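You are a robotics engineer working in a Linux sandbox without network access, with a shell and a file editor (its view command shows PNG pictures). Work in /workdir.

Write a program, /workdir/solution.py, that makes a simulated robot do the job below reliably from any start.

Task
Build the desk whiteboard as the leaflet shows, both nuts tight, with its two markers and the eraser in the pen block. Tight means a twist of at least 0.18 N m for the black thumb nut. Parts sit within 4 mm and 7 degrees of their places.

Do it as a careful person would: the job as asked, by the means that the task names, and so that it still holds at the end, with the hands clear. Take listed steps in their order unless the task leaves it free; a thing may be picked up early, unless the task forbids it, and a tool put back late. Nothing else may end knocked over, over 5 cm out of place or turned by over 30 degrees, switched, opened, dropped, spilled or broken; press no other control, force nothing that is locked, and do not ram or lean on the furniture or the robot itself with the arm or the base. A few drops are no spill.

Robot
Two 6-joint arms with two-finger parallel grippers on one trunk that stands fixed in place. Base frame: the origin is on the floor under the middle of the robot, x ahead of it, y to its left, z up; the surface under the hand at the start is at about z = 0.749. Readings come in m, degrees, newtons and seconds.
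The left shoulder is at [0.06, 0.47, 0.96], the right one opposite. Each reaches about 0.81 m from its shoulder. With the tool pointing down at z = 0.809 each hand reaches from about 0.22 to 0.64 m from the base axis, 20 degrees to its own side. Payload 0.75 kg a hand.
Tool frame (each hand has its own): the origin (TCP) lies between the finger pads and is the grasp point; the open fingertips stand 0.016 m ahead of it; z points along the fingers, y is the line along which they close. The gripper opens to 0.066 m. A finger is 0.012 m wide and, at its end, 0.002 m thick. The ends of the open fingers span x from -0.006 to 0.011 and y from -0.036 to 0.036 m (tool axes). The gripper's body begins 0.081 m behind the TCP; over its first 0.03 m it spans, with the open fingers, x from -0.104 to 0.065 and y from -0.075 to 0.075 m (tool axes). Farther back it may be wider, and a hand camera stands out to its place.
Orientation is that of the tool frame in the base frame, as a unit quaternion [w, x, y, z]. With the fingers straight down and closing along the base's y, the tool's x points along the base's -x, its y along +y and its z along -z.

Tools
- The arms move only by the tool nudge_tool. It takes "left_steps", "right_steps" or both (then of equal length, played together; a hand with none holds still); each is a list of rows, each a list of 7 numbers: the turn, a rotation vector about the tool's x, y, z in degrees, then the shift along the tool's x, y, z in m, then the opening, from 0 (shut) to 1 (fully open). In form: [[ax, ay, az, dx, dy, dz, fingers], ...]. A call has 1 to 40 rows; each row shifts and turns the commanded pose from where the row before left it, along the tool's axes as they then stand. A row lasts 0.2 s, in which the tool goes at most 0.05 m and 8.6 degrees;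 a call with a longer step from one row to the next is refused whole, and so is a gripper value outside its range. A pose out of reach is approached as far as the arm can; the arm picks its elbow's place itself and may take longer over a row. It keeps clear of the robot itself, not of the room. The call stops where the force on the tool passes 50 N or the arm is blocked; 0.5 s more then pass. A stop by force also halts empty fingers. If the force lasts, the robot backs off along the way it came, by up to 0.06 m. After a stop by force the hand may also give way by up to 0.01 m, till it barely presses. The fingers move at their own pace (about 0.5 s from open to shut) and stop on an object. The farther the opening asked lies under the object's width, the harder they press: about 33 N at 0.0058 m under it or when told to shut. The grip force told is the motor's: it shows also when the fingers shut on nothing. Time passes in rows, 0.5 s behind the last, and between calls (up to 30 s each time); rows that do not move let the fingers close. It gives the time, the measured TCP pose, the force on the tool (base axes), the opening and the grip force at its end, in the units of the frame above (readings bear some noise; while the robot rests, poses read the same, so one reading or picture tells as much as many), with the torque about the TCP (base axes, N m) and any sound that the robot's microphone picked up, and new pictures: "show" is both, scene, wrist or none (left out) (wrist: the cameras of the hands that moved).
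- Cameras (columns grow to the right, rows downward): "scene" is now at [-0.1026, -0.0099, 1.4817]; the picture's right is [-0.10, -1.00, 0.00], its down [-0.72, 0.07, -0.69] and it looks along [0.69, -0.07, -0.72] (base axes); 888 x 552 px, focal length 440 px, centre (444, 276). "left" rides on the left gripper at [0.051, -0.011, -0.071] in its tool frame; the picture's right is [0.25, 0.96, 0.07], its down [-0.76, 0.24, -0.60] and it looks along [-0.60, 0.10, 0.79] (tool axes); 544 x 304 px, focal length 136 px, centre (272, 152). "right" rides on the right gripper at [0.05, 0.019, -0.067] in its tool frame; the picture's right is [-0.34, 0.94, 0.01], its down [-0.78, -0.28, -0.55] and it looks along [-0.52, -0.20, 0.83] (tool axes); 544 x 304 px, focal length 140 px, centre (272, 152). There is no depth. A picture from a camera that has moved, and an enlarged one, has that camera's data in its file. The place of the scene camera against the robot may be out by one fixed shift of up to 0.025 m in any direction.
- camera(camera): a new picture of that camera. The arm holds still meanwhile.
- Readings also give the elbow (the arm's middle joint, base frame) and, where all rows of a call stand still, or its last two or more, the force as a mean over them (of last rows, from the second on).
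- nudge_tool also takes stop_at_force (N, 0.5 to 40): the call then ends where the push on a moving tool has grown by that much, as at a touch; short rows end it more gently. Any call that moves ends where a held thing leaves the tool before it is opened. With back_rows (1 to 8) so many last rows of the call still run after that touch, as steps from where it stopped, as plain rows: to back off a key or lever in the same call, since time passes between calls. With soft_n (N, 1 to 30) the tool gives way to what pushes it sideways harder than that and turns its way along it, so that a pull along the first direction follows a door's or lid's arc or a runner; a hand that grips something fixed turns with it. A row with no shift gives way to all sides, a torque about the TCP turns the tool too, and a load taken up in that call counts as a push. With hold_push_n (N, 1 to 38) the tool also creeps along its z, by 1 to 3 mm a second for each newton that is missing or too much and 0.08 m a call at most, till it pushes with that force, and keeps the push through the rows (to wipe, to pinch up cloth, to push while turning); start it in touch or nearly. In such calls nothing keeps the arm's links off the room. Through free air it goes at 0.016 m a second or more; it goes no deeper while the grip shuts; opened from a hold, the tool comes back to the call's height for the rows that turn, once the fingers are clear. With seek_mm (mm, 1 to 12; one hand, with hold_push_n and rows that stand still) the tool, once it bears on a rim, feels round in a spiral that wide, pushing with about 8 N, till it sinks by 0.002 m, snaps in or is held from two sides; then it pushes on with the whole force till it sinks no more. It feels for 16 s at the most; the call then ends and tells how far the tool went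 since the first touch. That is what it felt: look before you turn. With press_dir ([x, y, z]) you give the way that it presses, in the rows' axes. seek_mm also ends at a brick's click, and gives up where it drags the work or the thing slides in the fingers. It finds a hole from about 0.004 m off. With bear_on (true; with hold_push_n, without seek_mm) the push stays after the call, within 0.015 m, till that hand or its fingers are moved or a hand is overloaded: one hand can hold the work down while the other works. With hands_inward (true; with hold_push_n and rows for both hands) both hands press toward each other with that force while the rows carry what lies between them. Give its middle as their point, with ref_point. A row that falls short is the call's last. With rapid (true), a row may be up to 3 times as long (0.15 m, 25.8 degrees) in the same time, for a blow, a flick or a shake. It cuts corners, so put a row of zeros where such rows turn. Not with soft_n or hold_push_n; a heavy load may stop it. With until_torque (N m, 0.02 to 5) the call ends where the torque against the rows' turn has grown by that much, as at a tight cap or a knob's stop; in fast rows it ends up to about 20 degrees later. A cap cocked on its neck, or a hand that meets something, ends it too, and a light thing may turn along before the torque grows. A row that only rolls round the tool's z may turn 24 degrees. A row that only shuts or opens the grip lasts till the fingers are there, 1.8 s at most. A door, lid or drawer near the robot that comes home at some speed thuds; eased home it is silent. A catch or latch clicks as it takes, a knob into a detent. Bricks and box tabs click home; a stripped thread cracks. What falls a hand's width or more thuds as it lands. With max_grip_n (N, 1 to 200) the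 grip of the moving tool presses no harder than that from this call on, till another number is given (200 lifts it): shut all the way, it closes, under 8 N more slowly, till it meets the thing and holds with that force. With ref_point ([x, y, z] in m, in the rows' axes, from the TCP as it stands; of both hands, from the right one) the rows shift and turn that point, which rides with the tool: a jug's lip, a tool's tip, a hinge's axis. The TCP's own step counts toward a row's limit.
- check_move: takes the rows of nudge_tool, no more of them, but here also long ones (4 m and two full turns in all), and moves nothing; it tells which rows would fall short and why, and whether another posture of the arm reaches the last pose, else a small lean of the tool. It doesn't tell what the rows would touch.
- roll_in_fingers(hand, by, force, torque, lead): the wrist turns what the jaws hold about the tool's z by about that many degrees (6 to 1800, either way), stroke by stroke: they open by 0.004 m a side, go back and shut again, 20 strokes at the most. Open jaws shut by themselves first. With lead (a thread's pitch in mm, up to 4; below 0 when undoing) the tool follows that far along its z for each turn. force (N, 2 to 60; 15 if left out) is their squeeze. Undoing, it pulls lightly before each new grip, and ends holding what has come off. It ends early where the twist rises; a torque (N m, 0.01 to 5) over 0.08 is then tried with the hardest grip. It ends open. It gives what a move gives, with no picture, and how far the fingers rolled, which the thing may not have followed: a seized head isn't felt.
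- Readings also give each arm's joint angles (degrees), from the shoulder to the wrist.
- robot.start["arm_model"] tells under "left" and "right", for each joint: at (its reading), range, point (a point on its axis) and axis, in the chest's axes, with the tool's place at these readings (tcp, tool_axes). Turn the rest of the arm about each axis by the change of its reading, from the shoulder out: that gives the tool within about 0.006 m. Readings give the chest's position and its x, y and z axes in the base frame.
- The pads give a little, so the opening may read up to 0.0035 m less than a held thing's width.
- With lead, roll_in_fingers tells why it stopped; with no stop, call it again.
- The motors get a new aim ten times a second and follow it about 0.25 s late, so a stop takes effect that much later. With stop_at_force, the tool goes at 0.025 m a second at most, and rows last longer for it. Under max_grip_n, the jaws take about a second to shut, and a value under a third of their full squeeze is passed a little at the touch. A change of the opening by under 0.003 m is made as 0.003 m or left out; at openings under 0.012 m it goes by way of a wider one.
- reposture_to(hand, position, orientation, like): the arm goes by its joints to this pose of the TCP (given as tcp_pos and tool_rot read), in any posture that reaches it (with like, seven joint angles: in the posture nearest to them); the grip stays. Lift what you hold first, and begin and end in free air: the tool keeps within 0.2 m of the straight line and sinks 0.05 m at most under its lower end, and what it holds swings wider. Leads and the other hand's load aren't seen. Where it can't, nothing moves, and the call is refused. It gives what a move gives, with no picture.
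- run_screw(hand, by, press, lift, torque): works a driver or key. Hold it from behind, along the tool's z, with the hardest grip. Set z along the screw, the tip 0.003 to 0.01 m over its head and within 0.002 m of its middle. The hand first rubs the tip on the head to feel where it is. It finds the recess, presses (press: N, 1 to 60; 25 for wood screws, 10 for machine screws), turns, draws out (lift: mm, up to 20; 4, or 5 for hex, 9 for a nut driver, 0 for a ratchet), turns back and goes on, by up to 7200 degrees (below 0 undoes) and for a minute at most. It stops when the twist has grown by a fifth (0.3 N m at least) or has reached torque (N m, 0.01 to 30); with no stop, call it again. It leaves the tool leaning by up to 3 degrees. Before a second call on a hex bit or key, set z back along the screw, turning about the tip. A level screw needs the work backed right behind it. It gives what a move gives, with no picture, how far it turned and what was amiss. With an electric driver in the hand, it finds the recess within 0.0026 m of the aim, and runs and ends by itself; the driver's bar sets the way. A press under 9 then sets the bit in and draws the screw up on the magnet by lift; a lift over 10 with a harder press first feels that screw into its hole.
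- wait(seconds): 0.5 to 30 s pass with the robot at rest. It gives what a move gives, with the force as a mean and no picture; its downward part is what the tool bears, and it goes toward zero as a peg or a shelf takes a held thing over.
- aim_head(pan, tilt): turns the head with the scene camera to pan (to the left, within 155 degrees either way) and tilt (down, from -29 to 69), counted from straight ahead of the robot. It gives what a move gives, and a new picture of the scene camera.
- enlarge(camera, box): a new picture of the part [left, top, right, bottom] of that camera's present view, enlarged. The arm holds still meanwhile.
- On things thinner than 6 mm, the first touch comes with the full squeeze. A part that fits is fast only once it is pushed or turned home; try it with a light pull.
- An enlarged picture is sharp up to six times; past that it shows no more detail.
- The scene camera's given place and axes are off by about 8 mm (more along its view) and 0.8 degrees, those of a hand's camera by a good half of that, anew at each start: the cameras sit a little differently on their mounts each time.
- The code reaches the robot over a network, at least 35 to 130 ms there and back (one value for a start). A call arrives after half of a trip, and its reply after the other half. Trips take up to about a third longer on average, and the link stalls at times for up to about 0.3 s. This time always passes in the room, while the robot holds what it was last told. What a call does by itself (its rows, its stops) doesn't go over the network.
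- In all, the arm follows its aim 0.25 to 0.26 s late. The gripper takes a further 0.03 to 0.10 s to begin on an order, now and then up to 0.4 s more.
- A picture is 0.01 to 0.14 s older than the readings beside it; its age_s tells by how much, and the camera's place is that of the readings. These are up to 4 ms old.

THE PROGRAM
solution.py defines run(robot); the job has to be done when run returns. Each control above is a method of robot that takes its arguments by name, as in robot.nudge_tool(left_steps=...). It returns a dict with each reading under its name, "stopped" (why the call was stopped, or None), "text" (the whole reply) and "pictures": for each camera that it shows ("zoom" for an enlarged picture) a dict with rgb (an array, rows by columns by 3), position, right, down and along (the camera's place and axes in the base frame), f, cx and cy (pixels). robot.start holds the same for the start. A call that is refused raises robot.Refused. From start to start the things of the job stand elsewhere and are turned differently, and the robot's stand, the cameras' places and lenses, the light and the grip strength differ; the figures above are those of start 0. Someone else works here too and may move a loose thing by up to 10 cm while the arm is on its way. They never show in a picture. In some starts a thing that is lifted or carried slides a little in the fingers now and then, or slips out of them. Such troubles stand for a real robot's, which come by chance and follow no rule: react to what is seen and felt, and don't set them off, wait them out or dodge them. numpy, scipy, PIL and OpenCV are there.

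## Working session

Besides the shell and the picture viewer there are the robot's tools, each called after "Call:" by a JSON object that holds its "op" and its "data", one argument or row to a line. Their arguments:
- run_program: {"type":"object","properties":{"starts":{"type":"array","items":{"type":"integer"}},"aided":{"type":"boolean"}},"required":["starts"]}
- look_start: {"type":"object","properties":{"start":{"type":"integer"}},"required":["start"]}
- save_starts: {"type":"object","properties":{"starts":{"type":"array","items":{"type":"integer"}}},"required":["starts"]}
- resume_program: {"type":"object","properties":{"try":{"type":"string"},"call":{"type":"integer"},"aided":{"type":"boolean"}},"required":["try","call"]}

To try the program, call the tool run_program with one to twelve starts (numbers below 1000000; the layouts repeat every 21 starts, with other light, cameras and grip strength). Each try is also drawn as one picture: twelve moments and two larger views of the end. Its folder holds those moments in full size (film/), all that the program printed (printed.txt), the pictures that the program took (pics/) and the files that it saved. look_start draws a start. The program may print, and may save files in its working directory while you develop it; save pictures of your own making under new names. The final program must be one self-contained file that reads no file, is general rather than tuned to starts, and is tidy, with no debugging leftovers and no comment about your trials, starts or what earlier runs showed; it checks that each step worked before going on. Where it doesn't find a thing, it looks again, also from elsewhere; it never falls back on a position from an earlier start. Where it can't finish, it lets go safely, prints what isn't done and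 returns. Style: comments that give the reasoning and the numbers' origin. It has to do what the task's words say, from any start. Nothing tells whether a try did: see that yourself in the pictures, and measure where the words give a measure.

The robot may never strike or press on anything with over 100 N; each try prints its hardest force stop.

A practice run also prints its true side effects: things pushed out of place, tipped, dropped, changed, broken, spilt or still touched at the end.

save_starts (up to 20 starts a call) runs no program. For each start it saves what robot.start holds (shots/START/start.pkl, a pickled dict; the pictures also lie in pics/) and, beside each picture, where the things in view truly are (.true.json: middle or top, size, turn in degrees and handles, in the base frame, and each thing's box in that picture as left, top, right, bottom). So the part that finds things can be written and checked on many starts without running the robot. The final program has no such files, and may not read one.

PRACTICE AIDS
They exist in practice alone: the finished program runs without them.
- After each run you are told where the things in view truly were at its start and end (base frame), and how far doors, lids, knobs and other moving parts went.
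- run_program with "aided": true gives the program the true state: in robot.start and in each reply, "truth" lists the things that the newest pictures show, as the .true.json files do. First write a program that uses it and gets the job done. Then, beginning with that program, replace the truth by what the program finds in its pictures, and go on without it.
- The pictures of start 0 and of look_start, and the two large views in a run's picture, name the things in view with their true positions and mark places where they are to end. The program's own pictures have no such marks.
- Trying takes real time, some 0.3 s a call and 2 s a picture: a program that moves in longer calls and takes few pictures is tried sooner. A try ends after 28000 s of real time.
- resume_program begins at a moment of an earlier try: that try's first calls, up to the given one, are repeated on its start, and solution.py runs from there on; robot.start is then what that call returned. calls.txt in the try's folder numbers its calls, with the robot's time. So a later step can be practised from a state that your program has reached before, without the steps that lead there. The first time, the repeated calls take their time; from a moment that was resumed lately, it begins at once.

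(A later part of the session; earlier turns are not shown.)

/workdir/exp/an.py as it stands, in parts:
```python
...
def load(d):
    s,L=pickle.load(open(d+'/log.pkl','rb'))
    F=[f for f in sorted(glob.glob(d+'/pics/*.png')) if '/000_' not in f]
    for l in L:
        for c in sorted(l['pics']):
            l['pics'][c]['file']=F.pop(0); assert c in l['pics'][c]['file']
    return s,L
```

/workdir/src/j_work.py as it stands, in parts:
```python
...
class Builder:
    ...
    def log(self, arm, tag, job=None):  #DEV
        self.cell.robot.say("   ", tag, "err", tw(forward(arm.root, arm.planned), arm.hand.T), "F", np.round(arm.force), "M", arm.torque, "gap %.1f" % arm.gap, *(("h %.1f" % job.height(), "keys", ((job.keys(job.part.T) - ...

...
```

Call:
{"op": "run_program", "data": {
  "starts": [133,125,86,90,95,118,101,102,96,106],
  "aided": true
}}

```text
start 133: the program ran to its end; ended at 861 s after 476 calls; force stops 0; side effects: none; picture: runs/041_start133/film.png
truly, at the start (base frame, m): grooved post middle [0.581, 0.335, 0.853], turned 107.0 degrees; grooved post middle [0.508, 0.357, 0.853], turned -176.0 degrees; cross rail middle [0.492, 0.299, 0.765], turned -176.0 degrees; cork strip middle [0.532, -0.217, 0.766], turned -177.0 degrees; cross rail middle [0.485, 0.258, 0.765], turned -169.0 degrees; white panel middle [0.531, -0.296, 0.799], turned 23.0 degrees; top bar middle [0.492, 0.204, 0.764], turned -167.0 degrees; yellow sign middle [0.399, -0.147, 0.77], turned 94.0 degrees; pen block middle [0.381, 0.024, 0.762], turned 111.0 degrees; slim blue marker middle [0.431, 0.352, 0.806], turned 46.0 degrees; slim red marker middle [0.37, 0.348, 0.806], turned 145.0 degrees; green eraser middle [0.693, -0.182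, 0.761], turned -39.0 degrees; black thumb nut middle [0.495, -0.183, 0.756], turned 102.0 degrees; black thumb nut middle [0.435, -0.139, 0.756], turned 177.0 degrees; framing board middle [0.51, 0.023, 0.758], turned -86.0 degrees; memo board foot middle [0.567, 0.027, 0.769], turned -86.0 degrees
truly, at the end (base frame, m): grooved post middle [0.593, 0.143, 0.868], turned 93.0 degrees; grooved post middle [0.648, 0.322, 0.757], turned 19.0 degrees; cross rail middle [0.492, 0.299, 0.765], turned -176.0 degrees; cork strip middle [0.532, -0.217, 0.766], turned -177.0 degrees; cross rail middle [0.485, 0.258, 0.765], turned -169.0 degrees; white panel middle [0.531, -0.296, 0.799], turned 23.0 degrees; top bar middle [0.492, 0.203, 0.764], turned -168.0 degrees; yellow sign middle [0.399, -0.147, 0.77], turned 94.0 degrees; pen block middle [0.381, 0.024, 0.762], turned 111.0 degrees; slim blue marker middle [0.431, 0.352, 0.806], turned 46.0 degrees; slim red marker middle [0.37, 0.348, 0.806], turned 145.0 degrees; green eraser middle [0.693, -0.182, 0.761], turned -39.0 degrees; black thumb nut middle [0.495, -0.183, 0.756], turned 102.0 degrees; black thumb nut middle [0.435, -0.139, 0.756], turned 177.0 degrees; framing board middle [0.51, 0.023, 0.758], turned -86.0 degrees; memo board foot middle [0.567, 0.027, 0.769], turned -86.0 degrees
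truly, parts that move: minus key slides from 0 (shut) to 2 (open) mm: -0 at the start, -0 to -0 on the way, -0 at the end; top desk drawer slides from 0 (shut) to 340 (open) mm: 49.2 at the start, 49.2 to 49.2 on the way, 49.2 at the end

start 125: the program ran to its end; ended at 1196 s after 886 calls; force stops 0; side effects: none; picture: runs/041_start125/film.png
truly, at the start (base frame, m): grooved post middle [0.599, 0.397, 0.869], turned 0.0 degrees; grooved post middle [0.521, 0.393, 0.869], turned 179.0 degrees; cross rail middle [0.515, 0.315, 0.778], turned -176.0 degrees; cork strip middle [0.515, -0.225, 0.779], turned -160.0 degrees; cross rail middle [0.506, 0.284, 0.778], turned -177.0 degrees; white panel middle [0.531, -0.28, 0.813], turned -177.0 degrees; top bar middle [0.499, 0.232, 0.777], turned -180.0 degrees; yellow sign middle [0.344, -0.072, 0.763], turned 53.0 degrees; pen block middle [0.4, 0.076, 0.775], turned 79.0 degrees; slim blue marker middle [0.378, 0.387, 0.82], turned 69.0 degrees; slim red marker middle [0.442, 0.39, 0.82], turned 37.0 degrees; green eraser middle [0.451, -0.065, 0.777], turned 11.0 degrees; black thumb nut middle [0.539, -0.34, 0.76], turned 45.0 degrees; black thumb nut middle [0.425, -0.177, 0.769], turned 41.0 degrees; framing board middle [0.517, 0.049, 0.771], turned -87.0 degrees; memo board foot middle [0.575, 0.052, 0.782], turned -87.0 degrees
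truly, at the end (base frame, m): grooved post middle [0.557, 0.255, 0.793], turned -88.0 degrees; grooved post middle [0.605, 0.171, 0.884], turned 92.0 degrees; cross rail middle [0.515, 0.312, 0.778], turned -180.0 degrees; cork strip middle [0.515, -0.226, 0.779], turned -160.0 degrees; cross rail middle [0.504, 0.284, 0.778], turned -178.0 degrees; white panel middle [0.531, -0.28, 0.813], turned -177.0 degrees; top bar middle [0.499, 0.232, 0.777], turned -180.0 degrees; yellow sign middle [0.343, -0.072, 0.763], turned 53.0 degrees; pen block middle [0.54, 0.05, 0.791], turned -88.0 degrees; slim blue marker middle [0.538, 0.105, 0.836], turned 134.0 degrees; slim red marker middle [0.54, 0.065, 0.836], turned -99.0 degrees; green eraser middle [0.543, 0.01, 0.808], turned -88.0 degrees; black thumb nut middle [0.539, -0.34, 0.76], turned 45.0 degrees; black thumb nut middle [0.426, -0.177, 0.769], turned 41.0 degrees
truly, parts that move: plus key slides from 0 (shut) to 2 (open) mm: -0 at the start, -0 to -0 on the way, -0 at the end

start 86: the program ran to its end; ended at 2709 s after 1886 calls; force stops 0; side effects: none; picture: runs/041_start86/film.png
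truly, at the start (base frame, m): grooved post middle [0.506, 0.294, 0.86], turned -172.0 degrees; grooved post middle [0.45, 0.27, 0.86], turned 179.0 degrees; cross rail middle [0.433, 0.228, 0.772], turned -173.0 degrees; cork strip middle [0.448, -0.3, 0.772], turned -179.0 degrees; cross rail middle [0.437, 0.189, 0.772], turned 10.0 degrees; white panel middle [0.449, -0.362, 0.806], turned 160.0 degrees; top bar middle [0.447, 0.142, 0.771], turned -165.0 degrees; yellow sign middle [0.314, -0.16, 0.768], turned -2.0 degrees; pen block middle [0.315, 0.012, 0.769], turned -70.0 degrees; slim blue marker middle [0.315, 0.292, 0.813], turned 53.0 degrees; slim red marker middle [0.378, 0.293, 0.813], turned 145.0 degrees; green eraser middle [0.366, -0.392, 0.771], turned -174.0 degrees; black thumb nut middle [0.382, -0.158, 0.763], turned 69.0 degrees; black thumb nut middle [0.511, -0.245, 0.763], turned -31.0 degrees; framing board middle [0.442, -0.041, 0.765], turned -89.0 degrees; memo board foot middle [0.5, -0.04, 0.776], turned -89.0 degrees
truly, at the end (base frame, m): grooved post middle [0.536, -0.155, 0.875], turned -89.0 degrees; grooved post middle [0.531, 0.075, 0.875], turned 91.0 degrees; cross rail middle [0.533, -0.04, 0.802], turned -89.0 degrees; cork strip middle [0.533, -0.04, 0.826], turned -89.0 degrees; cross rail middle [0.533, -0.04, 0.849], turned 91.0 degrees; white panel middle [0.533, -0.04, 0.906], turned -89.0 degrees; top bar middle [0.532, -0.04, 0.963], turned 91.0 degrees; yellow sign middle [0.533, -0.04, 0.976], turned -89.0 degrees; pen block middle [0.466, -0.041, 0.784], turned -89.0 degrees; slim blue marker middle [0.465, 0.012, 0.828], turned 0.0 degrees; slim red marker middle [0.466, -0.026, 0.828], turned 81.0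 degrees; green eraser middle [0.467, -0.079, 0.801], turned 91.0 degrees; black thumb nut middle [0.531, 0.078, 0.982], turned 86.0 degrees; black thumb nut middle [0.536, -0.158, 0.982], turned 13.0 degrees; small whiteboard middle [0.595, 0.503, 0.751], turned -108.0 degrees; plus key middle [0.503, 0.762, 0.763], slid to -0.0 (shut 0.0, open 0.002)
truly, parts that move: plus key slides from 0 (shut) to 2 (open) mm: -0 at the start, -0 to -0 on the way, -0 at the end; minus key slides from 0 (shut) to 2 (open) mm: -0 at the start, -0 to -0 on the way, -0 at the end; divide key slides from 0 (shut) to 2 (open) mm: -0 at the start, -0 to -0 on the way, -0 at the end; top desk drawer slides from 0 (shut) to 340 (open) mm: 0 at the start, 0 to 0 on the way, 0 at the end

start 90: the program ran to its end; ended at 1428 s after 939 calls; force stops 0; side effects: none; picture: runs/041_start90/film.png
truly, at the start (base frame, m): grooved post middle [0.534, 0.447, 0.858], turned -171.0 degrees; grooved post middle [0.455, 0.441, 0.858], turned 91.0 degrees; cross rail middle [0.435, 0.386, 0.767], turned 7.0 degrees; cork strip middle [0.488, -0.17, 0.767], turned -175.0 degrees; cross rail middle [0.458, 0.325, 0.767], turned -170.0 degrees; white panel middle [0.494, -0.234, 0.802], turned -175.0 degrees; top bar middle [0.444, 0.286, 0.766], turned -173.0 degrees; yellow sign middle [0.644, -0.175, 0.756], turned -52.0 degrees; pen block middle [0.35, 0.129, 0.764], turned 89.0 degrees; slim blue marker middle [0.312, 0.428, 0.809], turned 120.0 degrees; slim red marker middle [0.376, 0.434, 0.809], turned 161.0 degrees; green eraser middle [0.519, -0.107, 0.766], turned 46.0 degrees; black thumb nut middle [0.35, 0.0, 0.758], turned -67.0 degrees; black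 thumb nut middle [0.441, -0.011, 0.758], turned 53.0 degrees; framing board middle [0.465, 0.095, 0.76], turned -85.0 degrees; memo board foot middle [0.524, 0.1, 0.771], turned -85.0 degrees
truly, at the end (base frame, m): grooved post middle [0.497, 0.396, 0.783], turned 128.0 degrees; grooved post middle [0.549, 0.221, 0.874], turned 96.0 degrees; cross rail middle [0.435, 0.386, 0.767], turned 7.0 degrees; cork strip middle [0.488, -0.17, 0.767], turned -175.0 degrees; cross rail middle [0.458, 0.324, 0.767], turned -171.0 degrees; white panel middle [0.494, -0.234, 0.802], turned -175.0 degrees; top bar middle [0.444, 0.286, 0.766], turned -173.0 degrees; yellow sign middle [0.644, -0.175, 0.756], turned -52.0 degrees; pen block middle [0.489, 0.097, 0.78], turned -85.0 degrees; slim blue marker middle [0.485, 0.152, 0.825], turned 64.0 degrees; slim red marker middle [0.373, 0.34, 0.77], turned -135.0 degrees; green eraser middle [0.493, 0.058, 0.798], turned -84.0 degrees; black thumb nut middle [0.35, 0.0, 0.758], turned -67.0 degrees; black thumb nut middle [0.444, -0.004, 0.758], turned 47.0 degrees
truly, parts that move: plus key slides from 0 (shut) to 2 (open) mm: -0 at the start, -0 to -0 on the way, -0 at the end; top desk drawer slides from 0 (shut) to 340 (open) mm: 60.4 at the start, 60.4 to 60.4 on the way, 60.4 at the end

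start 95: the program ran to its end; ended at 839 s after 677 calls; force stops 0; side effects: none; picture: runs/041_start95/film.png
truly, at the start (base frame, m): grooved post middle [0.527, 0.322, 0.86], turned 6.0 degrees; grooved post middle [0.448, 0.316, 0.86], turned -176.0 degrees; cross rail middle [0.434, 0.271, 0.769], turned -176.0 degrees; cork strip middle [0.475, -0.296, 0.769], turned -176.0 degrees; cross rail middle [0.439, 0.217, 0.769], turned 1.0 degrees; white panel middle [0.48, -0.36, 0.804], turned 4.0 degrees; top bar middle [0.441, 0.144, 0.768], turned -176.0 degrees; yellow sign middle [0.379, 0.018, 0.77], turned 94.0 degrees; pen block middle [0.422, -0.053, 0.766], turned -86.0 degrees; slim blue marker middle [0.369, 0.31, 0.811], turned -12.0 degrees; slim red marker middle [0.305, 0.305, 0.811], turned 130.0 degrees; green eraser middle [0.335, -0.067, 0.768], turned -178.0 degrees; black thumb nut middle [0.338, -0.337, 0.76], turned -132.0 degrees; black thumb nut middle [0.638, -0.221, 0.753], turned 139.0 degrees; framing board middle [0.455, -0.03, 0.762], turned -86.0 degrees; memo board foot middle [0.514, -0.025, 0.773], turned -86.0 degrees
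truly, at the end (base frame, m): grooved post middle [0.539, 0.096, 0.876], turned 94.0 degrees; grooved post middle [0.607, 0.618, 0.759], turned -48.0 degrees; cross rail middle [0.434, 0.271, 0.769], turned -176.0 degrees; cork strip middle [0.475, -0.296, 0.769], turned -176.0 degrees; cross rail middle [0.439, 0.217, 0.769], turned 1.0 degrees; white panel middle [0.48, -0.36, 0.804], turned 4.0 degrees; top bar middle [0.441, 0.144, 0.768], turned -176.0 degrees; yellow sign middle [0.379, 0.018, 0.77], turned 94.0 degrees; pen block middle [0.479, -0.028, 0.782], turned -86.0 degrees; slim blue marker middle [0.475, 0.026, 0.827], turned -58.0 degrees; slim red marker middle [0.478, -0.013, 0.827], turned 168.0 degrees; green eraser middle [0.482, -0.067, 0.8], turned -85.0 degrees; black thumb nut middle [0.338, -0.337, 0.76], turned -132.0 degrees; black thumb nut middle [0.638, -0.221, 0.753], turned 139.0 degrees; plus key middle [0.457, 0.745, 0.759], slid to -0.0 (shut 0.0, open 0.002); minus key middle [0.481, 0.753, 0.759], slid to -0.0 (shut 0.0, open 0.002)
truly, parts that move: plus key slides from 0 (shut) to 2 (open) mm: -0 at the start, -0 to -0 on the way, -0 at the end; minus key slides from 0 (shut) to 2 (open) mm: -0 at the start, -0 to -0 on the way, -0 at the end; equals key slides from 0 (shut) to 2 (open) mm: -0 at the start, -0 to -0 on the way, -0 at the end; top desk drawer slides from 0 (shut) to 340 (open) mm: 0 at the start, 0 to 0 on the way, 0 at the end

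start 118: the program ran to its end; ended at 1453 s after 930 calls; force stops 0; side effects: none; picture: runs/041_start118/film.png
truly, at the start (base frame, m): grooved post middle [0.534, 0.303, 0.874], turned -170.0 degrees; grooved post middle [0.455, 0.294, 0.874], turned -79.0 degrees; cross rail middle [0.441, 0.25, 0.779], turned -3.0 degrees; cork strip middle [0.508, -0.318, 0.783], turned -173.0 degrees; cross rail middle [0.439, 0.195, 0.783], turned 173.0 degrees; white panel middle [0.515, -0.382, 0.818], turned -173.0 degrees; top bar middle [0.451, 0.118, 0.782], turned -171.0 degrees; yellow sign middle [0.33, -0.174, 0.772], turned -144.0 degrees; pen block middle [0.359, -0.025, 0.78], turned -100.0 degrees; slim blue marker middle [0.312, 0.277, 0.825], turned 73.0 degrees; slim red marker middle [0.376, 0.284, 0.825], turned 128.0 degrees; green eraser middle [0.466, -0.243, 0.782], turned -160.0 degrees; black thumb nut middle [0.64, -0.201, 0.773], turned 76.0 degrees; framing board middle [0.476, -0.053, 0.775], turned -83.0 degrees; memo board foot middle [0.535, -0.046, 0.787], turned -83.0 degrees; whiteboard leaflet middle [0.74, 0.088, 0.89], turned -85.0 degrees
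truly, at the end (base frame, m): grooved post middle [0.497, 0.101, 0.796], turned -81.0 degrees; grooved post middle [0.556, 0.076, 0.89], turned 97.0 degrees; cross rail middle [0.441, 0.25, 0.779], turned -3.0 degrees; cork strip middle [0.508, -0.318, 0.783], turned -173.0 degrees; cross rail middle [0.439, 0.195, 0.783], turned 173.0 degrees; white panel middle [0.515, -0.382, 0.818], turned -173.0 degrees; top bar middle [0.451, 0.118, 0.782], turned -171.0 degrees; yellow sign middle [0.33, -0.174, 0.772], turned -144.0 degrees; pen block middle [0.5, -0.05, 0.795], turned -83.0 degrees; slim blue marker middle [0.494, 0.005, 0.841], turned -3.0 degrees; slim red marker middle [0.499, -0.035, 0.841], turned -28.0 degrees; green eraser middle [0.505, -0.089, 0.813], turned 97.0 degrees; black thumb nut middle [0.426, -0.023, 0.773], turned 118.0 degrees; black thumb nut middle [0.458, -0.424, 0.773], turned 31.0 degrees; equals key middle [0.485, 0.731, 0.773], slid to -0.0 (shut 0.0, open 0.002); zero key middle [0.465, 0.751, 0.773], slid to -0.0 (shut 0.0, open 0.002)
truly, parts that move: plus key slides from 0 (shut) to 2 (open) mm: -0 at the start, -0 to -0 on the way, -0 at the end; equals key slides from 0 (shut) to 2 (open) mm: -0 at the start, -0 to -0 on the way, -0 at the end; zero key slides from 0 (shut) to 2 (open) mm: -0 at the start, -0 to -0 on the way, -0 at the end; minus key slides from 0 (shut) to 2 (open) mm: -0 at the start, -0 to -0 on the way, -0 at the end; top desk drawer slides from 0 (shut) to 340 (open) mm: 61 at the start, 61 to 61 on the way, 61 at the end

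start 101: the program ran to its end; ended at 2230 s after 1625 calls; force stops 0; side effects: none; picture: runs/041_start101/film.png
truly, at the start (base frame, m): grooved post middle [0.575, 0.244, 0.854], turned 180.0 degrees; grooved post middle [0.499, 0.244, 0.854], turned -2.0 degrees; cross rail middle [0.464, 0.177, 0.767], turned -4.0 degrees; cork strip middle [0.461, -0.336, 0.767], turned 166.0 degrees; cross rail middle [0.48, 0.141, 0.767], turned 180.0 degrees; white panel middle [0.48, -0.402, 0.8], turned 180.0 degrees; top bar middle [0.46, 0.08, 0.766], turned -176.0 degrees; yellow sign middle [0.45, -0.282, 0.768], turned 160.0 degrees; pen block middle [0.394, -0.049, 0.764], turned -91.0 degrees; slim blue marker middle [0.362, 0.245, 0.807], turned -10.0 degrees; slim red marker middle [0.424, 0.245, 0.807], turned -80.0 degrees; green eraser middle [0.619, -0.37, 0.766], turned 82.0 degrees; black thumb nut middle [0.641, -0.209, 0.753], turned -59.0 degrees; framing board middle [0.48, -0.086, 0.76], turned -90.0 degrees; memo board foot middle [0.537, -0.086, 0.771], turned -90.0 degrees
truly, at the end (base frame, m): grooved post middle [0.57, -0.199, 0.869], turned -90.0 degrees; grooved post middle [0.571, 0.028, 0.869], turned 90.0 degrees; cross rail middle [0.571, -0.086, 0.797], turned 90.0 degrees; cork strip middle [0.571, -0.084, 0.82], turned -90.0 degrees; cross rail middle [0.571, -0.084, 0.843], turned -90.0 degrees; white panel middle [0.571, -0.085, 0.899], turned -91.0 degrees; top bar middle [0.57, -0.085, 0.955], turned -90.0 degrees; yellow sign middle [0.57, -0.084, 0.968], turned 90.0 degrees; pen block middle [0.504, -0.085, 0.779], turned -90.0 degrees; slim blue marker middle [0.505, -0.032, 0.823],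 turned -82.0 degrees; slim red marker middle [0.504, -0.069, 0.823], turned -147.0 degrees; green eraser middle [0.505, -0.122, 0.796], turned 90.0 degrees; black thumb nut middle [0.57, -0.202, 0.973], turned -41.0 degrees; black thumb nut middle [0.571, 0.031, 0.973], turned -48.0 degrees; plus key middle [0.544, 0.69, 0.758], slid to -0.0 (shut 0.0, open 0.002); minus key middle [0.569, 0.687, 0.758], slid to -0.0 (shut 0.0, open 0.002)
truly, parts that move: plus key slides from 0 (shut) to 2 (open) mm: -0 at the start, -0 to -0 on the way, -0 at the end; minus key slides from 0 (shut) to 2 (open) mm: -0 at the start, -0 to -0 on the way, -0 at the end; equals key slides from 0 (shut) to 2 (open) mm: -0 at the start, -0 to -0 on the way, -0 at the end; divide key slides from 0 (shut) to 2 (open) mm: -0 at the start, -0 to -0 on the way, -0 at the end; times key slides from 0 (shut) to 2 (open) mm: -0 at the start, -0 to -0 on the way, -0 at the end

start 102: the program ran to its end; ended at 1694 s after 1078 calls; force stops 0; side effects: mb eraser on the floor; picture: runs/041_start102/film.png
truly, at the start (base frame, m): grooved post middle [0.486, 0.329, 0.857], turned 98.0 degrees; grooved post middle [0.383, 0.316, 0.857], turned -178.0 degrees; cross rail middle [0.391, 0.264, 0.767], turned -168.0 degrees; cork strip middle [0.456, -0.28, 0.768], turned -174.0 degrees; cross rail middle [0.395, 0.225, 0.767], turned -166.0 degrees; white panel middle [0.462, -0.343, 0.802], turned -174.0 degrees; top bar middle [0.413, 0.153, 0.766], turned -172.0 degrees; yellow sign middle [0.271, -0.036, 0.757], turned -106.0 degrees; pen block middle [0.367, 0.023, 0.764], turned -86.0 degrees; slim blue marker middle [0.332, 0.312, 0.809], turned -124.0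 degrees; slim red marker middle [0.269, 0.305, 0.809], turned 23.0 degrees; green eraser middle [0.308, -0.34, 0.766], turned -166.0 degrees; black thumb nut middle [0.608, -0.155, 0.751], turned -10.0 degrees; framing board middle [0.427, -0.019, 0.76], turned -84.0 degrees; memo board foot middle [0.485, -0.013, 0.771], turned -84.0 degrees
truly, at the end (base frame, m): grooved post middle [0.417, 0.155, 0.781], turned -82.0 degrees; grooved post middle [0.507, 0.106, 0.873], turned 96.0 degrees; cross rail middle [0.394, 0.259, 0.767], turned 178.0 degrees; cork strip middle [0.456, -0.28, 0.768], turned -174.0 degrees; cross rail middle [0.397, 0.22, 0.767], turned -168.0 degrees; white panel middle [0.462, -0.343, 0.802], turned -174.0 degrees; top bar middle [0.414, 0.153, 0.766], turned -172.0 degrees; yellow sign middle [0.272, -0.036, 0.757], turned -107.0 degrees; pen block middle [0.45, -0.016, 0.78], turned -84.0 degrees; slim blue marker middle [0.444, 0.038, 0.825], turned 47.0 degrees; slim red marker middle [0.449, -0.001, 0.825], turned 10.0 degrees; black thumb nut middle [0.286, 0.066, 0.758], turned 58.0 degrees; plus key middle [0.431, 0.749, 0.758], slid to -0.0 (shut 0.0, open 0.002); equals key middle [0.421, 0.776, 0.758], slid to -0.0 (shut 0.0, open 0.002); minus key middle [0.454, 0.758, 0.758], slid to -0.0 (shut 0.0, open 0.002); three key middle [0.444, 0.785, 0.758], slid to -0.0 (shut 0.0, open 0.002)
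truly, parts that move: plus key slides from 0 (shut) to 2 (open) mm: -0 at the start, -0 to -0 on the way, -0 at the end; minus key slides from 0 (shut) to 2 (open) mm: -0 at the start, -0 to -0 on the way, -0 at the end; top desk drawer slides from 0 (shut) to 340 (open) mm: 44.2 at the start, 44.2 to 44.2 on the way, 44.2 at the end; left cabinet drawer slides from 0 (shut) to 330 (open) mm: 0 at the start, 0 to 0 on the way, 0 at the end; equals key slides from 0 (shut) to 2 (open) mm: -0 at the start, -0 to -0 on the way, -0 at the end; three key slides from 0 (shut) to 2 (open) mm: -0 at the start, -0 to -0 on the way, -0 at the end

start 96: the program ran to its end; ended at 672 s after 409 calls; force stops 0; side effects: mb block is still touched; picture: runs/041_start96/film.png
truly, at the start (base frame, m): grooved post middle [0.463, 0.276, 0.867], turned -83.0 degrees; grooved post middle [0.388, 0.268, 0.867], turned 4.0 degrees; cross rail middle [0.371, 0.23, 0.776], turned 179.0 degrees; cork strip middle [0.429, -0.317, 0.78], turned 6.0 degrees; cross rail middle [0.395, 0.164, 0.78], turned -169.0 degrees; white panel middle [0.435, -0.378, 0.813], turned 166.0 degrees; top bar middle [0.379, 0.128, 0.779], turned -167.0 degrees; yellow sign middle [0.327, -0.055, 0.781], turned 76.0 degrees; pen block middle [0.233, -0.021, 0.775], turned -94.0 degrees; slim blue marker middle [0.313, 0.261, 0.82], turned 6.0 degrees; slim red marker middle [0.252, 0.254, 0.82], turned 127.0 degrees; green eraser middle [0.406, -0.447, 0.775], turned 59.0 degrees; black thumb nut middle [0.364, -0.138, 0.771], turned -7.0 degrees; black thumb nut middle [0.383, -0.234, 0.771], turned 19.0 degrees; framing board middle [0.403, -0.063, 0.773], turned -84.0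 degrees; memo board foot middle [0.459, -0.057, 0.784], turned -84.0 degrees
truly, at the end (base frame, m): grooved post middle [0.404, 0.465, 0.769], turned 9.0 degrees; grooved post middle [0.481, 0.059, 0.882], turned 95.0 degrees; cross rail middle [0.371, 0.23, 0.776], turned 179.0 degrees; cork strip middle [0.429, -0.317, 0.78], turned 6.0 degrees; cross rail middle [0.395, 0.164, 0.78], turned -169.0 degrees; white panel middle [0.435, -0.378, 0.813], turned 166.0 degrees; top bar middle [0.379, 0.128, 0.779], turned -167.0 degrees; yellow sign middle [0.327, -0.055, 0.781], turned 76.0 degrees; pen block middle [0.194, -0.035, 0.768], turned -90.0 degrees; slim blue marker middle [0.313, 0.261, 0.82], turned 6.0 degrees; slim red marker middle [0.252, 0.254, 0.82], turned 127.0 degrees; green eraser middle [0.406, -0.447, 0.775], turned 59.0 degrees; black thumb nut middle [0.364, -0.138, 0.771], turned -7.0 degrees; black thumb nut middle [0.383, -0.234, 0.771], turned 19.0 degrees; plus key middle [0.463, 0.7, 0.771], slid to -0.0 (shut 0.0, open 0.002); small whiteboard middle [0.544, 0.493, 0.759], turned -81.0 degrees
truly, parts that move: plus key slides from 0 (shut) to 2 (open) mm: -0 at the start, -0 to -0 on the way, -0 at the end; equals key slides from 0 (shut) to 2 (open) mm: -0 at the start, -0 to -0 on the way, -0 at the end

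start 106: the program ran to its end; ended at 1472 s after 1075 calls; force stops 0; side effects: none; picture: runs/041_start106/film.png
truly, at the start (base frame, m): grooved post middle [0.583, 0.321, 0.854], turned 177.0 degrees; grooved post middle [0.533, 0.315, 0.854], turned 179.0 degrees; cross rail middle [0.525, 0.256, 0.767], turned 1.0 degrees; cork strip middle [0.502, -0.267, 0.768], turned 179.0 degrees; cross rail middle [0.524, 0.212, 0.767], turned -177.0 degrees; white panel middle [0.49, -0.328, 0.801], turned 17.0 degrees; top bar middle [0.518, 0.177, 0.766], turned -174.0 degrees; yellow sign middle [0.561, -0.397, 0.76], turned 22.0 degrees; pen block middle [0.403, 0.007, 0.765], turned 100.0 degrees; slim blue marker middle [0.397, 0.318, 0.808], turned -75.0 degrees; slim red marker middle [0.458, 0.316, 0.808], turned 166.0 degrees; green eraser middle [0.588, -0.216, 0.766], turned 119.0 degrees; black thumb nut middle [0.46, -0.072, 0.758], turned 75.0 degrees; black thumb nut middle [0.471, 0.034, 0.758], turned -40.0 degrees; framing board middle [0.508, -0.014, 0.76], turned -91.0 degrees; memo board foot middle [0.564, -0.015, 0.771], turned -91.0 degrees
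truly, at the end (base frame, m): grooved post middle [0.554, 0.189, 0.781], turned -86.0 degrees; grooved post middle [0.6, 0.1, 0.869], turned 88.0 degrees; cross rail middle [0.526, 0.254, 0.767], turned -1.0 degrees; cork strip middle [0.503, -0.267, 0.768], turned 179.0 degrees; cross rail middle [0.524, 0.212, 0.767], turned -177.0 degrees; white panel middle [0.491, -0.328, 0.801], turned 17.0 degrees; top bar middle [0.519, 0.178, 0.766], turned -174.0 degrees; yellow sign middle [0.561, -0.397, 0.76], turned 22.0 degrees; pen block middle [0.53, -0.012, 0.78], turned -92.0 degrees; slim blue marker middle [0.531, 0.041, 0.823], turned -153.0 degrees; slim red marker middle [0.53, 0.003, 0.823], turned 149.0 degrees; green eraser middle [0.529, -0.049, 0.796], turned -92.0 degrees; black thumb nut middle [0.46, -0.071, 0.758], turned 75.0 degrees; black thumb nut middle [0.471, 0.034, 0.758], turned -40.0 degrees
truly, parts that move: times key slides from 0 (shut) to 2 (open) mm: -0 at the start, -0 to -0 on the way, -0 at the end; divide key slides from 0 (shut) to 2 (open) mm: -0 at the start, -0 to -0 on the way, -0 at the end; top desk drawer slides from 0 (shut) to 340 (open) mm: 0 at the start, 0 to 0 on the way, 0 at the end
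```

```bash
cd /workdir; for d in runs/041_*; do echo "== $d"; grep 'DROP\|FAILED\|CRASH' $d/out.txt | cut -d' ' -f1,5- | sed 's/ [a-z_]*:[0-9]* <.*//' | cut -c1-110; done
```

```text
== runs/041_start101
[174   DROP post after 79 at [-29. 332. 222.]
[340   DROP rail after 109 at [-61. 195. 146.]
[476   DROP cork after 163 at [ -36. -261.  197.]
[754   DROP bar after 167 at [-115.  102.  192.]
[872   DROP sign after 103 at [-107. -172.  167.]
[1015   DROP nut after 65 at [ -56. -105.  103.]
[1106   DROP nut after 59 at [  25. -315.   93.]
[1237   DROP block after 144 at [-126.   59.  182.]
[1367   DROP eraser after 91 at [  77. -286.  143.]
[1452   DROP blue marker after 154 at [-131.  217.  178.]
[1542   DROP red marker after 174 at [-115.  211.  250.]
== runs/041_start102
[171   DROP post after 120 at [-26. 251. 198.]
[256   DROP post after 133 at [-28. 275. 198.]
[483 FAILED right post Setback('the post is not to be found')
[517   DROP block after 95 at [-88. 112. 131.]
[608   DROP eraser after 104 at [-184. -241.  120.]
[881 FAILED eraser Setback('the eraser is not to be found')
[911   DROP blue marker after 158 at [-45. 224. 194.]
[991   DROP red marker after 154 at [-133.  232.  217.]
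== runs/041_start106
[163   DROP post after 86 at [-14. 292. 190.]
[384 FAILED right post Setback('the post is not to be found')
[413   DROP block after 43 at [-166.   62.   85.]
[791   DROP eraser after 62 at [  28. -176.  101.]
[928   DROP blue marker after 74 at [-188.  322.  173.]
[1018   DROP red marker after 60 at [-130.  343.  182.]
== runs/041_start118
[222   DROP post after 161 at [  5. 236. 218.]
[496 FAILED right post Setback('the post is not to be found')
[527   DROP block after 78 at [-167.   35.  113.]
[626   DROP eraser after 108 at [ -44. -111.  123.]
[760   DROP blue marker after 52 at [-185.  326.  154.]
[846   DROP red marker after 79 at [-91. 326. 189.]
== runs/041_start125
[113   DROP post after 32 at [-30. 333. 158.]
[187   DROP post after 139 at [ 35. 283. 235.]
[288 FAILED right post Setback("no hand's camera gets near enough")
[320   DROP block after 70 at [-164.   15.  111.]
[411   DROP eraser after 121 at [-155. -118.  169.]
[595   DROP blue marker after 30 at [-174.  335.  127.]
[822   DROP red marker after 108 at [-61. 322. 226.]
== runs/041_start133
[110   DROP post after 136 at [ 12. 222. 222.]
[468 FAILED right post Setback('the right arm has no free way')
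[474 FAILED block Setback('the right arm has no free way')
== runs/041_start86
[108   DROP post after 132 at [ -3. 204. 193.]
[259   DROP post after 171 at [-29. 204. 231.]
[562   DROP cork after 104 at [   4. -242.  163.]
[722   DROP rail after 31 at [-43. 265.  63.]
[1019   DROP sign after 94 at [-120. -114.  137.]
[1141   DROP nut after 72 at [-131. -122.  101.]
[1268   DROP nut after 147 at [  14. -194.  176.]
[1365   DROP block after 174 at [-160. -155.  163.]
[1482   DROP eraser after 97 at [-133. -365.  157.]
[1699   DROP blue marker after 62 at [-183.  324.  152.]
[1789   DROP red marker after 132 at [-112.  193.  138.]
== runs/041_start90
[169   DROP post after 89 at [ 39. 355. 235.]
[400 FAILED right post Setback('the post is not to be found')
[423   DROP block after 45 at [-163.   25.   77.]
[514   DROP eraser after 177 at [-111. -137.  193.]
[636   DROP blue marker after 53 at [-171.  329.  155.]
[727   DROP red marker after 108 at [-91. 257. 161.]
[936 FAILED red marker Setback('the red marker is not to be found')
== runs/041_start95
[163   DROP post after 82 at [-39. 405. 183.]
[220 FAILED right post Setback('the post is not to be made out in the fingers')
[345   DROP eraser after 86 at [-162.  -74.  138.]
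[435   DROP blue marker after 166 at [-52. 237. 194.]
[614   DROP red marker after 115 at [-127.  299.  208.]
== runs/041_start96
[109   DROP post after 106 at [-27. 336. 228.]
[207   DROP post after 62 at [ 49. 318. 178.]
[303 FAILED right post Setback('the post is not to be made out in the fingers')
[406 FAILED block Setback('no grip on the block leads to its place')
```

```bash
cd /workdir; cat lg.sh; awk -F'[[ ]' '$2>=163 && $2<=222' runs/041_start95/out.txt | grep -v 'arrive\|usual\|crept' | sed 's/ w[0-9]* c[0-9]*\]/]/' | cut -c1-190 | head -50
```

```text
# lg.sh RUN_startN FROM TO [width]   (call numbers)
awk -v a=$2 -v b=$3 '{n=substr($1,2)+0; if($1~/^\[/)m=n; if(m>=a&&m<=b)print}' runs/$1/out.txt | grep -v '^Setback' | sed -E 's/^\[([0-9]+) t[0-9]+ w[0-9]+ c[0-9]+\] */\1 /; s/ +/ /g; s/\[ /[/g; s/ \]/]/g; s/([0-9]\.[0-9])[0-9]( |\])/\1\2/g; s/M \[[^]]*\] //' | cut -c1-${4:-170}
[163 t226]   fit survey held sup 0.83 656 post 0.87 219 trim[ 0.38  0.15 -1.67  0.02 -0.03 -0.08]
[163 t226]     slid [-0.26 -0.99  0.17 -0.86 -0.    0.2 ] least 0.78
[163 t226]   build left inf end [0. 0.] [0. 0. 0. 0. 0. 0.]
[163 t226]   hand over [  0.     9.14 180.8 ] z [-0.   -0.87 -0.5 ] y [ 1.  0. -0.] [[-46.0, 24.0, 67.0, -40.0, 61.0, 30.0], [56.0, 2.0, 81.0, -15.0, 54.0, 66.0]]
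[163 t226]   DROP post after 82 at [-39. 405. 183.]
[165 t230] SETBACK the left arm was stopped: the held thing left the tool heed:1050 < send:1016 < follow:1070 < travel:1118 < go:1426 < hand_over:2524 < bring:2754 < build_in:2884 < step:290
[177 t241]     foot [-0.01 -0.03 -0.01] [ 0.07 -0.03 -0.02] 0.77
[177 t241]   build left inf end [0. 0.] [0. 0. 0. 0. 0. 0.]
[177 t241]   hand over [  0.     9.14 180.8 ] z [-0.   -0.87 -0.5 ] y [ 1.  0. -0.] [[-48.0, 8.0, 87.0, -16.0, 34.0, -1.0], [49.0, 18.0, 53.0, 10.0, 62.0, 20.0]]
[181 t249]   fit survey held sup 0.54 603 post 0.38 201 trim[ 0.54  0.75 -0.05 -0.11  0.01  0.14]
[181 t249]     slid [  6.62   0.18  -0.15   0.46 -10.62  -1.67] least 0.28
[184 t251]   fit survey held sup 0.55 603 post 0.39 201 trim[ 0.71  0.68 -0.14 -0.16  0.01  0.17]
[184 t251]     slid [  6.65   0.28  -0.09  -0.15 -10.44  -2.01] least 0.30
[184 t251] SETBACK the post is not to be made out in the fingers measure_load:2515 < check_grip:2519 < hand_over:2527 < bring:2754 < step:2905 < <lambda>:3183 < persist:2986
[188 t255]     spot [-190.27   53.93    0.  ] 8.8
[188 t255]   aside post 8.8 [   0.      0.      1.   -190.27   53.93    0.  ]
[188 t255]   build left inf end [0. 0.] [0. 0. 0. 0. 0. 0.]
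[188 t255]   hand over [ -0.   -10.25  37.67] z [0.   0.71 0.71] y [-1.  0.  0.] [[-55.0, 22.0, 72.0, 7.0, 48.0, -143.0], [45.0, 15.0, 136.0, -5.0, -78.0, -109.0]]
[192 t266]   fit survey held sup 0.55 633 post 0.26 213 trim[-0.89 -1.22 -0.19 -0.01 -0.04  0.04]
[192 t266]     slid [ 0.32  0.35  0.14  0.71 -0.3   0.31] least 0.27
[195 t268]   fit survey held sup 0.55 633 post 0.26 211 trim[-0.57 -1.22 -0.44 -0.06 -0.03  0.09]
[195 t268]     slid [ 0.2   0.15  0.63  1.18 -1.88 -0.07] least 0.27
[195 t268] SETBACK the post is not to be made out in the fingers measure_load:2515 < check_grip:2519 < hand_over:2527 < bring:2754 < set_aside:2807 < persist:2985
[206 t278]     foot [ 0.   -0.   -0.01] [ 0.07 -0.04 -0.03] 0.78
[206 t278]   build left inf end [0. 0.] [0. 0. 0. 0. 0. 0.]
[206 t278] SETBACK the post can't be put in as it is held bring:2769 < step:2905 < <lambda>:3183 < persist:2986
[209 t285]     spot [-186.59   35.36    0.  ] 8.8
[209 t285]   aside post 8.8 [   0.      0.      1.   -186.59   35.36    0.  ]
[209 t285]   build left inf end [0. 0.] [0. 0. 0. 0. 0. 0.]
[209 t285]   hand over [ 0.   10.25 72.2 ] z [-0.   -0.71  0.71] y [ 1. -0. -0.] [[-59.0, 23.0, 68.0, 0.0, 48.0, -119.0], [23.0, 14.0, 92.0, 69.0, 82.0, -42.0]]
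[217 t297]   fit survey held sup 0.57 653 post 0.21 190 trim[-0.26  0.14 -0.33 -0.07 -0.19 -0.02]
[217 t297]     slid [ -0.51   0.08   2.09  -0.8  -15.58   1.39] least 0.11
[220 t299]   fit survey held sup 0.57 650 post 0.23 193 trim[-0.25 -0.21 -0.31 -0.08 -0.22  0.01]
[220 t299]     slid [ -0.16   0.22   2.08  -1.17 -14.03   1.62] least 0.21
[220 t299] SETBACK the post is not to be made out in the fingers measure_load:2515 < check_grip:2519 < hand_over:2527 < bring:2754 < set_aside:2807 < persist:2985
[220 t299] FAILED right post Setback('the post is not to be made out in the fingers') measure_load:2515 < check_grip:2519 < hand_over:2527 < bring:2754 < set_aside:2807 < persist:2985 < dril
```

```bash
cd /workdir; awk -F'[[ ]' '$2>=207 && $2<=303' runs/041_start96/out.txt | grep -v 'arrive\|usual\|crept\|spot' | sed 's/ w[0-9]* c[0-9]*\]/]/' | cut -c1-190 | head -40; ls runs/041_start96/fit | awk -F_ '$1>=207 && $1<=303' | tr '\n' ' '
```

```text
[207 t260]   fit survey held sup 0.80 679 post 0.79 257 trim[-0.19  0.45 -1.12  0.05 -0.12 -0.01]
[207 t260]     slid [-0.19  0.96  0.34 -0.07  0.01 -0.14] least 0.74
[207 t260]   build left inf end [0. 0.] [0. 0. 0. 0. 0. 0.]
[207 t260]   hand over [  0.     9.14 173.68] z [-0.   -0.87 -0.5 ] y [ 1.  0. -0.] [[-30.0, 26.0, 65.0, -56.0, 81.0, 45.0], [31.0, 31.0, 69.0, 91.0, 66.0, -67.0]]
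[207 t260]   DROP post after 62 at [ 49. 318. 178.]
[209 t264] SETBACK the left arm was stopped: the held thing left the tool heed:1050 < send:1016 < follow:1070 < travel:1118 < go:1426 < hand_over:2524 < bring:2754 < build_in:2884 < step:290
[220 t273]     foot [-0.01 -0.03 -0.01] [ 0.24  0.06 -0.02] 0.77
[220 t273]   build left inf end [0. 0.] [0. 0. 0. 0. 0. 0.]
[220 t273]   hand over [  0.     9.14 173.68] z [-0.   -0.87 -0.5 ] y [ 1.  0. -0.] [[-36.0, 21.0, 65.0, -47.0, 79.0, 35.0], [31.0, 23.0, 83.0, 100.0, 70.0, -80.0]]
[227 t282]   fit survey held sup 0.49 547 post 0.32 330 trim[ 0.71 -1.7   0.51  0.4   0.04  0.13]
[227 t282]     slid [-0.8  -1.58  0.94 -1.44 -1.52  0.55] least 0.30
[230 t284]   fit survey held sup 0.51 554 post 0.36 337 trim[ 0.76 -1.56  0.51  0.4   0.02  0.13]
[230 t284]     slid [14.69 -1.36  6.29 -2.38 -2.07  0.8 ] least 0.35
[230 t284] SETBACK the post is not to be made out in the fingers measure_load:2515 < check_grip:2519 < hand_over:2527 < bring:2754 < step:2905 < <lambda>:3183 < persist:2986
[234 t289]   aside post 8.8 [   0.      0.      1.   -117.01  116.82    0.  ]
[234 t289]   build left inf end [0. 0.] [0. 0. 0. 0. 0. 0.]
[234 t289]   hand over [11.64 -0.   71.83] z [-0.87  0.    0.5 ] y [-0. -1. -0.] [[-50.0, 18.0, 81.0, -1.0, 28.0, -33.0], [52.0, 16.0, 124.0, 3.0, -52.0, 22.0]]
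[238 t297]   fit survey held sup 0.50 524 post 0.32 271 trim[ 0.75 -1.21  1.31  0.09  0.46  0.09]
[238 t297]     slid [-0.56 -0.09  0.13 -1.   -2.75  0.23] least 0.24
[241 t299]   fit survey held sup 0.52 515 post 0.32 262 trim[ 1.1  -0.86  1.27  0.21  0.42  0.11]
[241 t299]     slid [-0.62 -0.09  0.32 -1.25 -2.66  0.21] least 0.27
[241 t299] SETBACK the post is not to be made out in the fingers measure_load:2515 < check_grip:2519 < hand_over:2527 < bring:2754 < set_aside:2807 < persist:2985
[252 t309]     foot [-0.01 -0.    0.  ] [ 0.23  0.05 -0.02] 0.77
[252 t309]   build left inf end [0. 0.] [0. 0. 0. 0. 0. 0.]
[252 t309]   hand over [  0.     9.14 173.68] z [-0.   -0.87 -0.5 ] y [ 1.  0. -0.] [[-30.0, 13.0, 85.0, -62.0, 76.0, 50.0], [37.0, 28.0, 67.0, 82.0, 66.0, -58.0]]
[259 t319]   fit survey held sup 0.59 747 post 0.35 303 trim[ 0.95  0.75 -0.68  0.03 -0.05 -0.09]
[259 t319]     slid [-2.33 -0.31 -2.7  -1.84 -5.1  -0.15] least 0.26
[262 t321]   fit survey held sup 0.59 754 post 0.36 315 trim[ 0.51  0.76 -1.03  0.03 -0.12 -0.1 ]
[262 t321]     slid [-1.69 -0.16 -2.45 -2.66 -5.18 -0.67] least 0.30
[262 t321] SETBACK the post is not to be made out in the fingers measure_load:2515 < check_grip:2519 < hand_over:2527 < bring:2754 < step:2905 < <lambda>:3183 < persist:2986
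[266 t325]   aside post 6.8 [   0.      0.      1.   -127.24  117.02    0.  ]
[266 t325]   build left 6.8 end [0. 0.] [ -81.   34.   91.   69.   76. -125.]
[275 t339]   fit survey hover sup 0.61 471 post 0.51 77 trim[-0.26 -0.53 -0.2   0.12  0.02  0.03]
[275 t339]     slid [ 5.22  0.07 -9.19 -1.1  11.33  0.13] least 0.49
[275 t339]     mates
[276 t342]     near err [13.28  3.4  11.5  -0.19 -1.13  0.79] F [ 4.  6. 14.] M [-0.08  0.73 -0.23] gap 8.6 h 21.6 keys [16.01  1.38  0.  ]
[279 t343]   fit survey near sup 0.57 472 post 0.35 87 trim[-0.11 -0.32 -0.16  0.14 -0.01  0.01]
[279 t343]     slid [-0.03 -0.4   0.2  -0.04 -0.09  0.04] least 0.36
[282 t345]   fit survey near sup 0.60 470 post 0.62 73 trim[ 0.17 -0.03 -0.35  0.07 -0.04  0.05]
[282 t345]     slid [-0.98  0.12 23.7  -1.2  15.2   1.26] least 0.49
0207_survey_held.jpg 0227_survey_held.jpg 0230_survey_held.jpg 0238_survey_held.jpg 0241_survey_held.jpg 0259_survey_held.jpg 0262_survey_held.jpg 0275_survey_hover.jpg 0279_survey_near.jpg 0282_survey_near.jpg 0300_survey_near.jpg 0303_survey_near.jpg 
```

```bash
cd /workdir; cat show.py; python3 show.py 2 700 '041_start95/fit/0181*' '041_start96/fit/0227*' '041_start95/fit/0217*' '041_start96/fit/0259*'; python3 - <<'E'
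import pickle
for st,a,b in ((95,162,222),(96,206,240)):
    s0,L=pickle.load(open('runs/041_start%d/log.pkl'%st,'rb'))
    print([ (l['n'],round(l['r']['left_finger_gap']*1e3,1)) for l in L[a:b] if 'left_finger_gap' in l['r']])
E
```

```text
import sys,cv2,glob,os,numpy as np
sys.path.insert(0,'/workdir/src');from plot import grid
# show.py COLS WIDTH pattern[@x0,y0,x1,y1] ...
n,w=int(sys.argv[1]),int(sys.argv[2]);I=[]
for a in sys.argv[3:]:
    a,_,c=a.partition('@')
    for f in sorted(glob.glob(a if a[0] in '/v' else '/workdir/runs/'+a)):
        if f.endswith('json'): continue
        i=cv2.imread(f)
        if c: x0,y0,x1,y1=map(int,c.split(','));i=i[y0:y1,x0:x1]
        if f.endswith('png'): i=(255*(i/255.)**.7).astype(np.uint8)
        I.append(cv2.resize(i,(w,int(w*i.shape[0]/i.shape[1])),interpolation=cv2.INTER_AREA if w<i.shape[1] else cv2.INTER_CUBIC))
if os.path.exists('/workdir/v/p.png'): os.remove('/workdir/v/p.png')
grid(I,n,'/workdir/v/p.png')
[(163, 16.7), (164, 25.8), (165, 4.1), (166, 4.1), (167, 4.1), (168, 4.1), (169, 4.1), (170, 4.1), (171, 4.1), (178, 4.1), (181, 4.1), (184, 4.1), (185, 4.1), (186, 4.1), (187, 4.1), (188, 4.1), (189, 4.1), (192, 4.1), (195, 4.1), (196, 4.1), (197, 4.1), (198, 4.1), (199, 4.1), (200, 4.1), (207, 4.1), (208, 4.1), (209, 4.1), (210, 4.1), (211, 4.1), (214, 4.1), (217, 4.1), (220, 4.1), (221, 4.1), (222, 4.1)]
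[(207, 16.6), (208, 25.6), (209, 9.0), (210, 9.0), (211, 9.0), (212, 9.0), (213, 9.0), (214, 8.8), (221, 8.8), (224, 8.8), (227, 8.8), (230, 8.8), (231, 8.8), (232, 8.8), (233, 8.8), (234, 8.8), (235, 8.8), (238, 8.8)]
```

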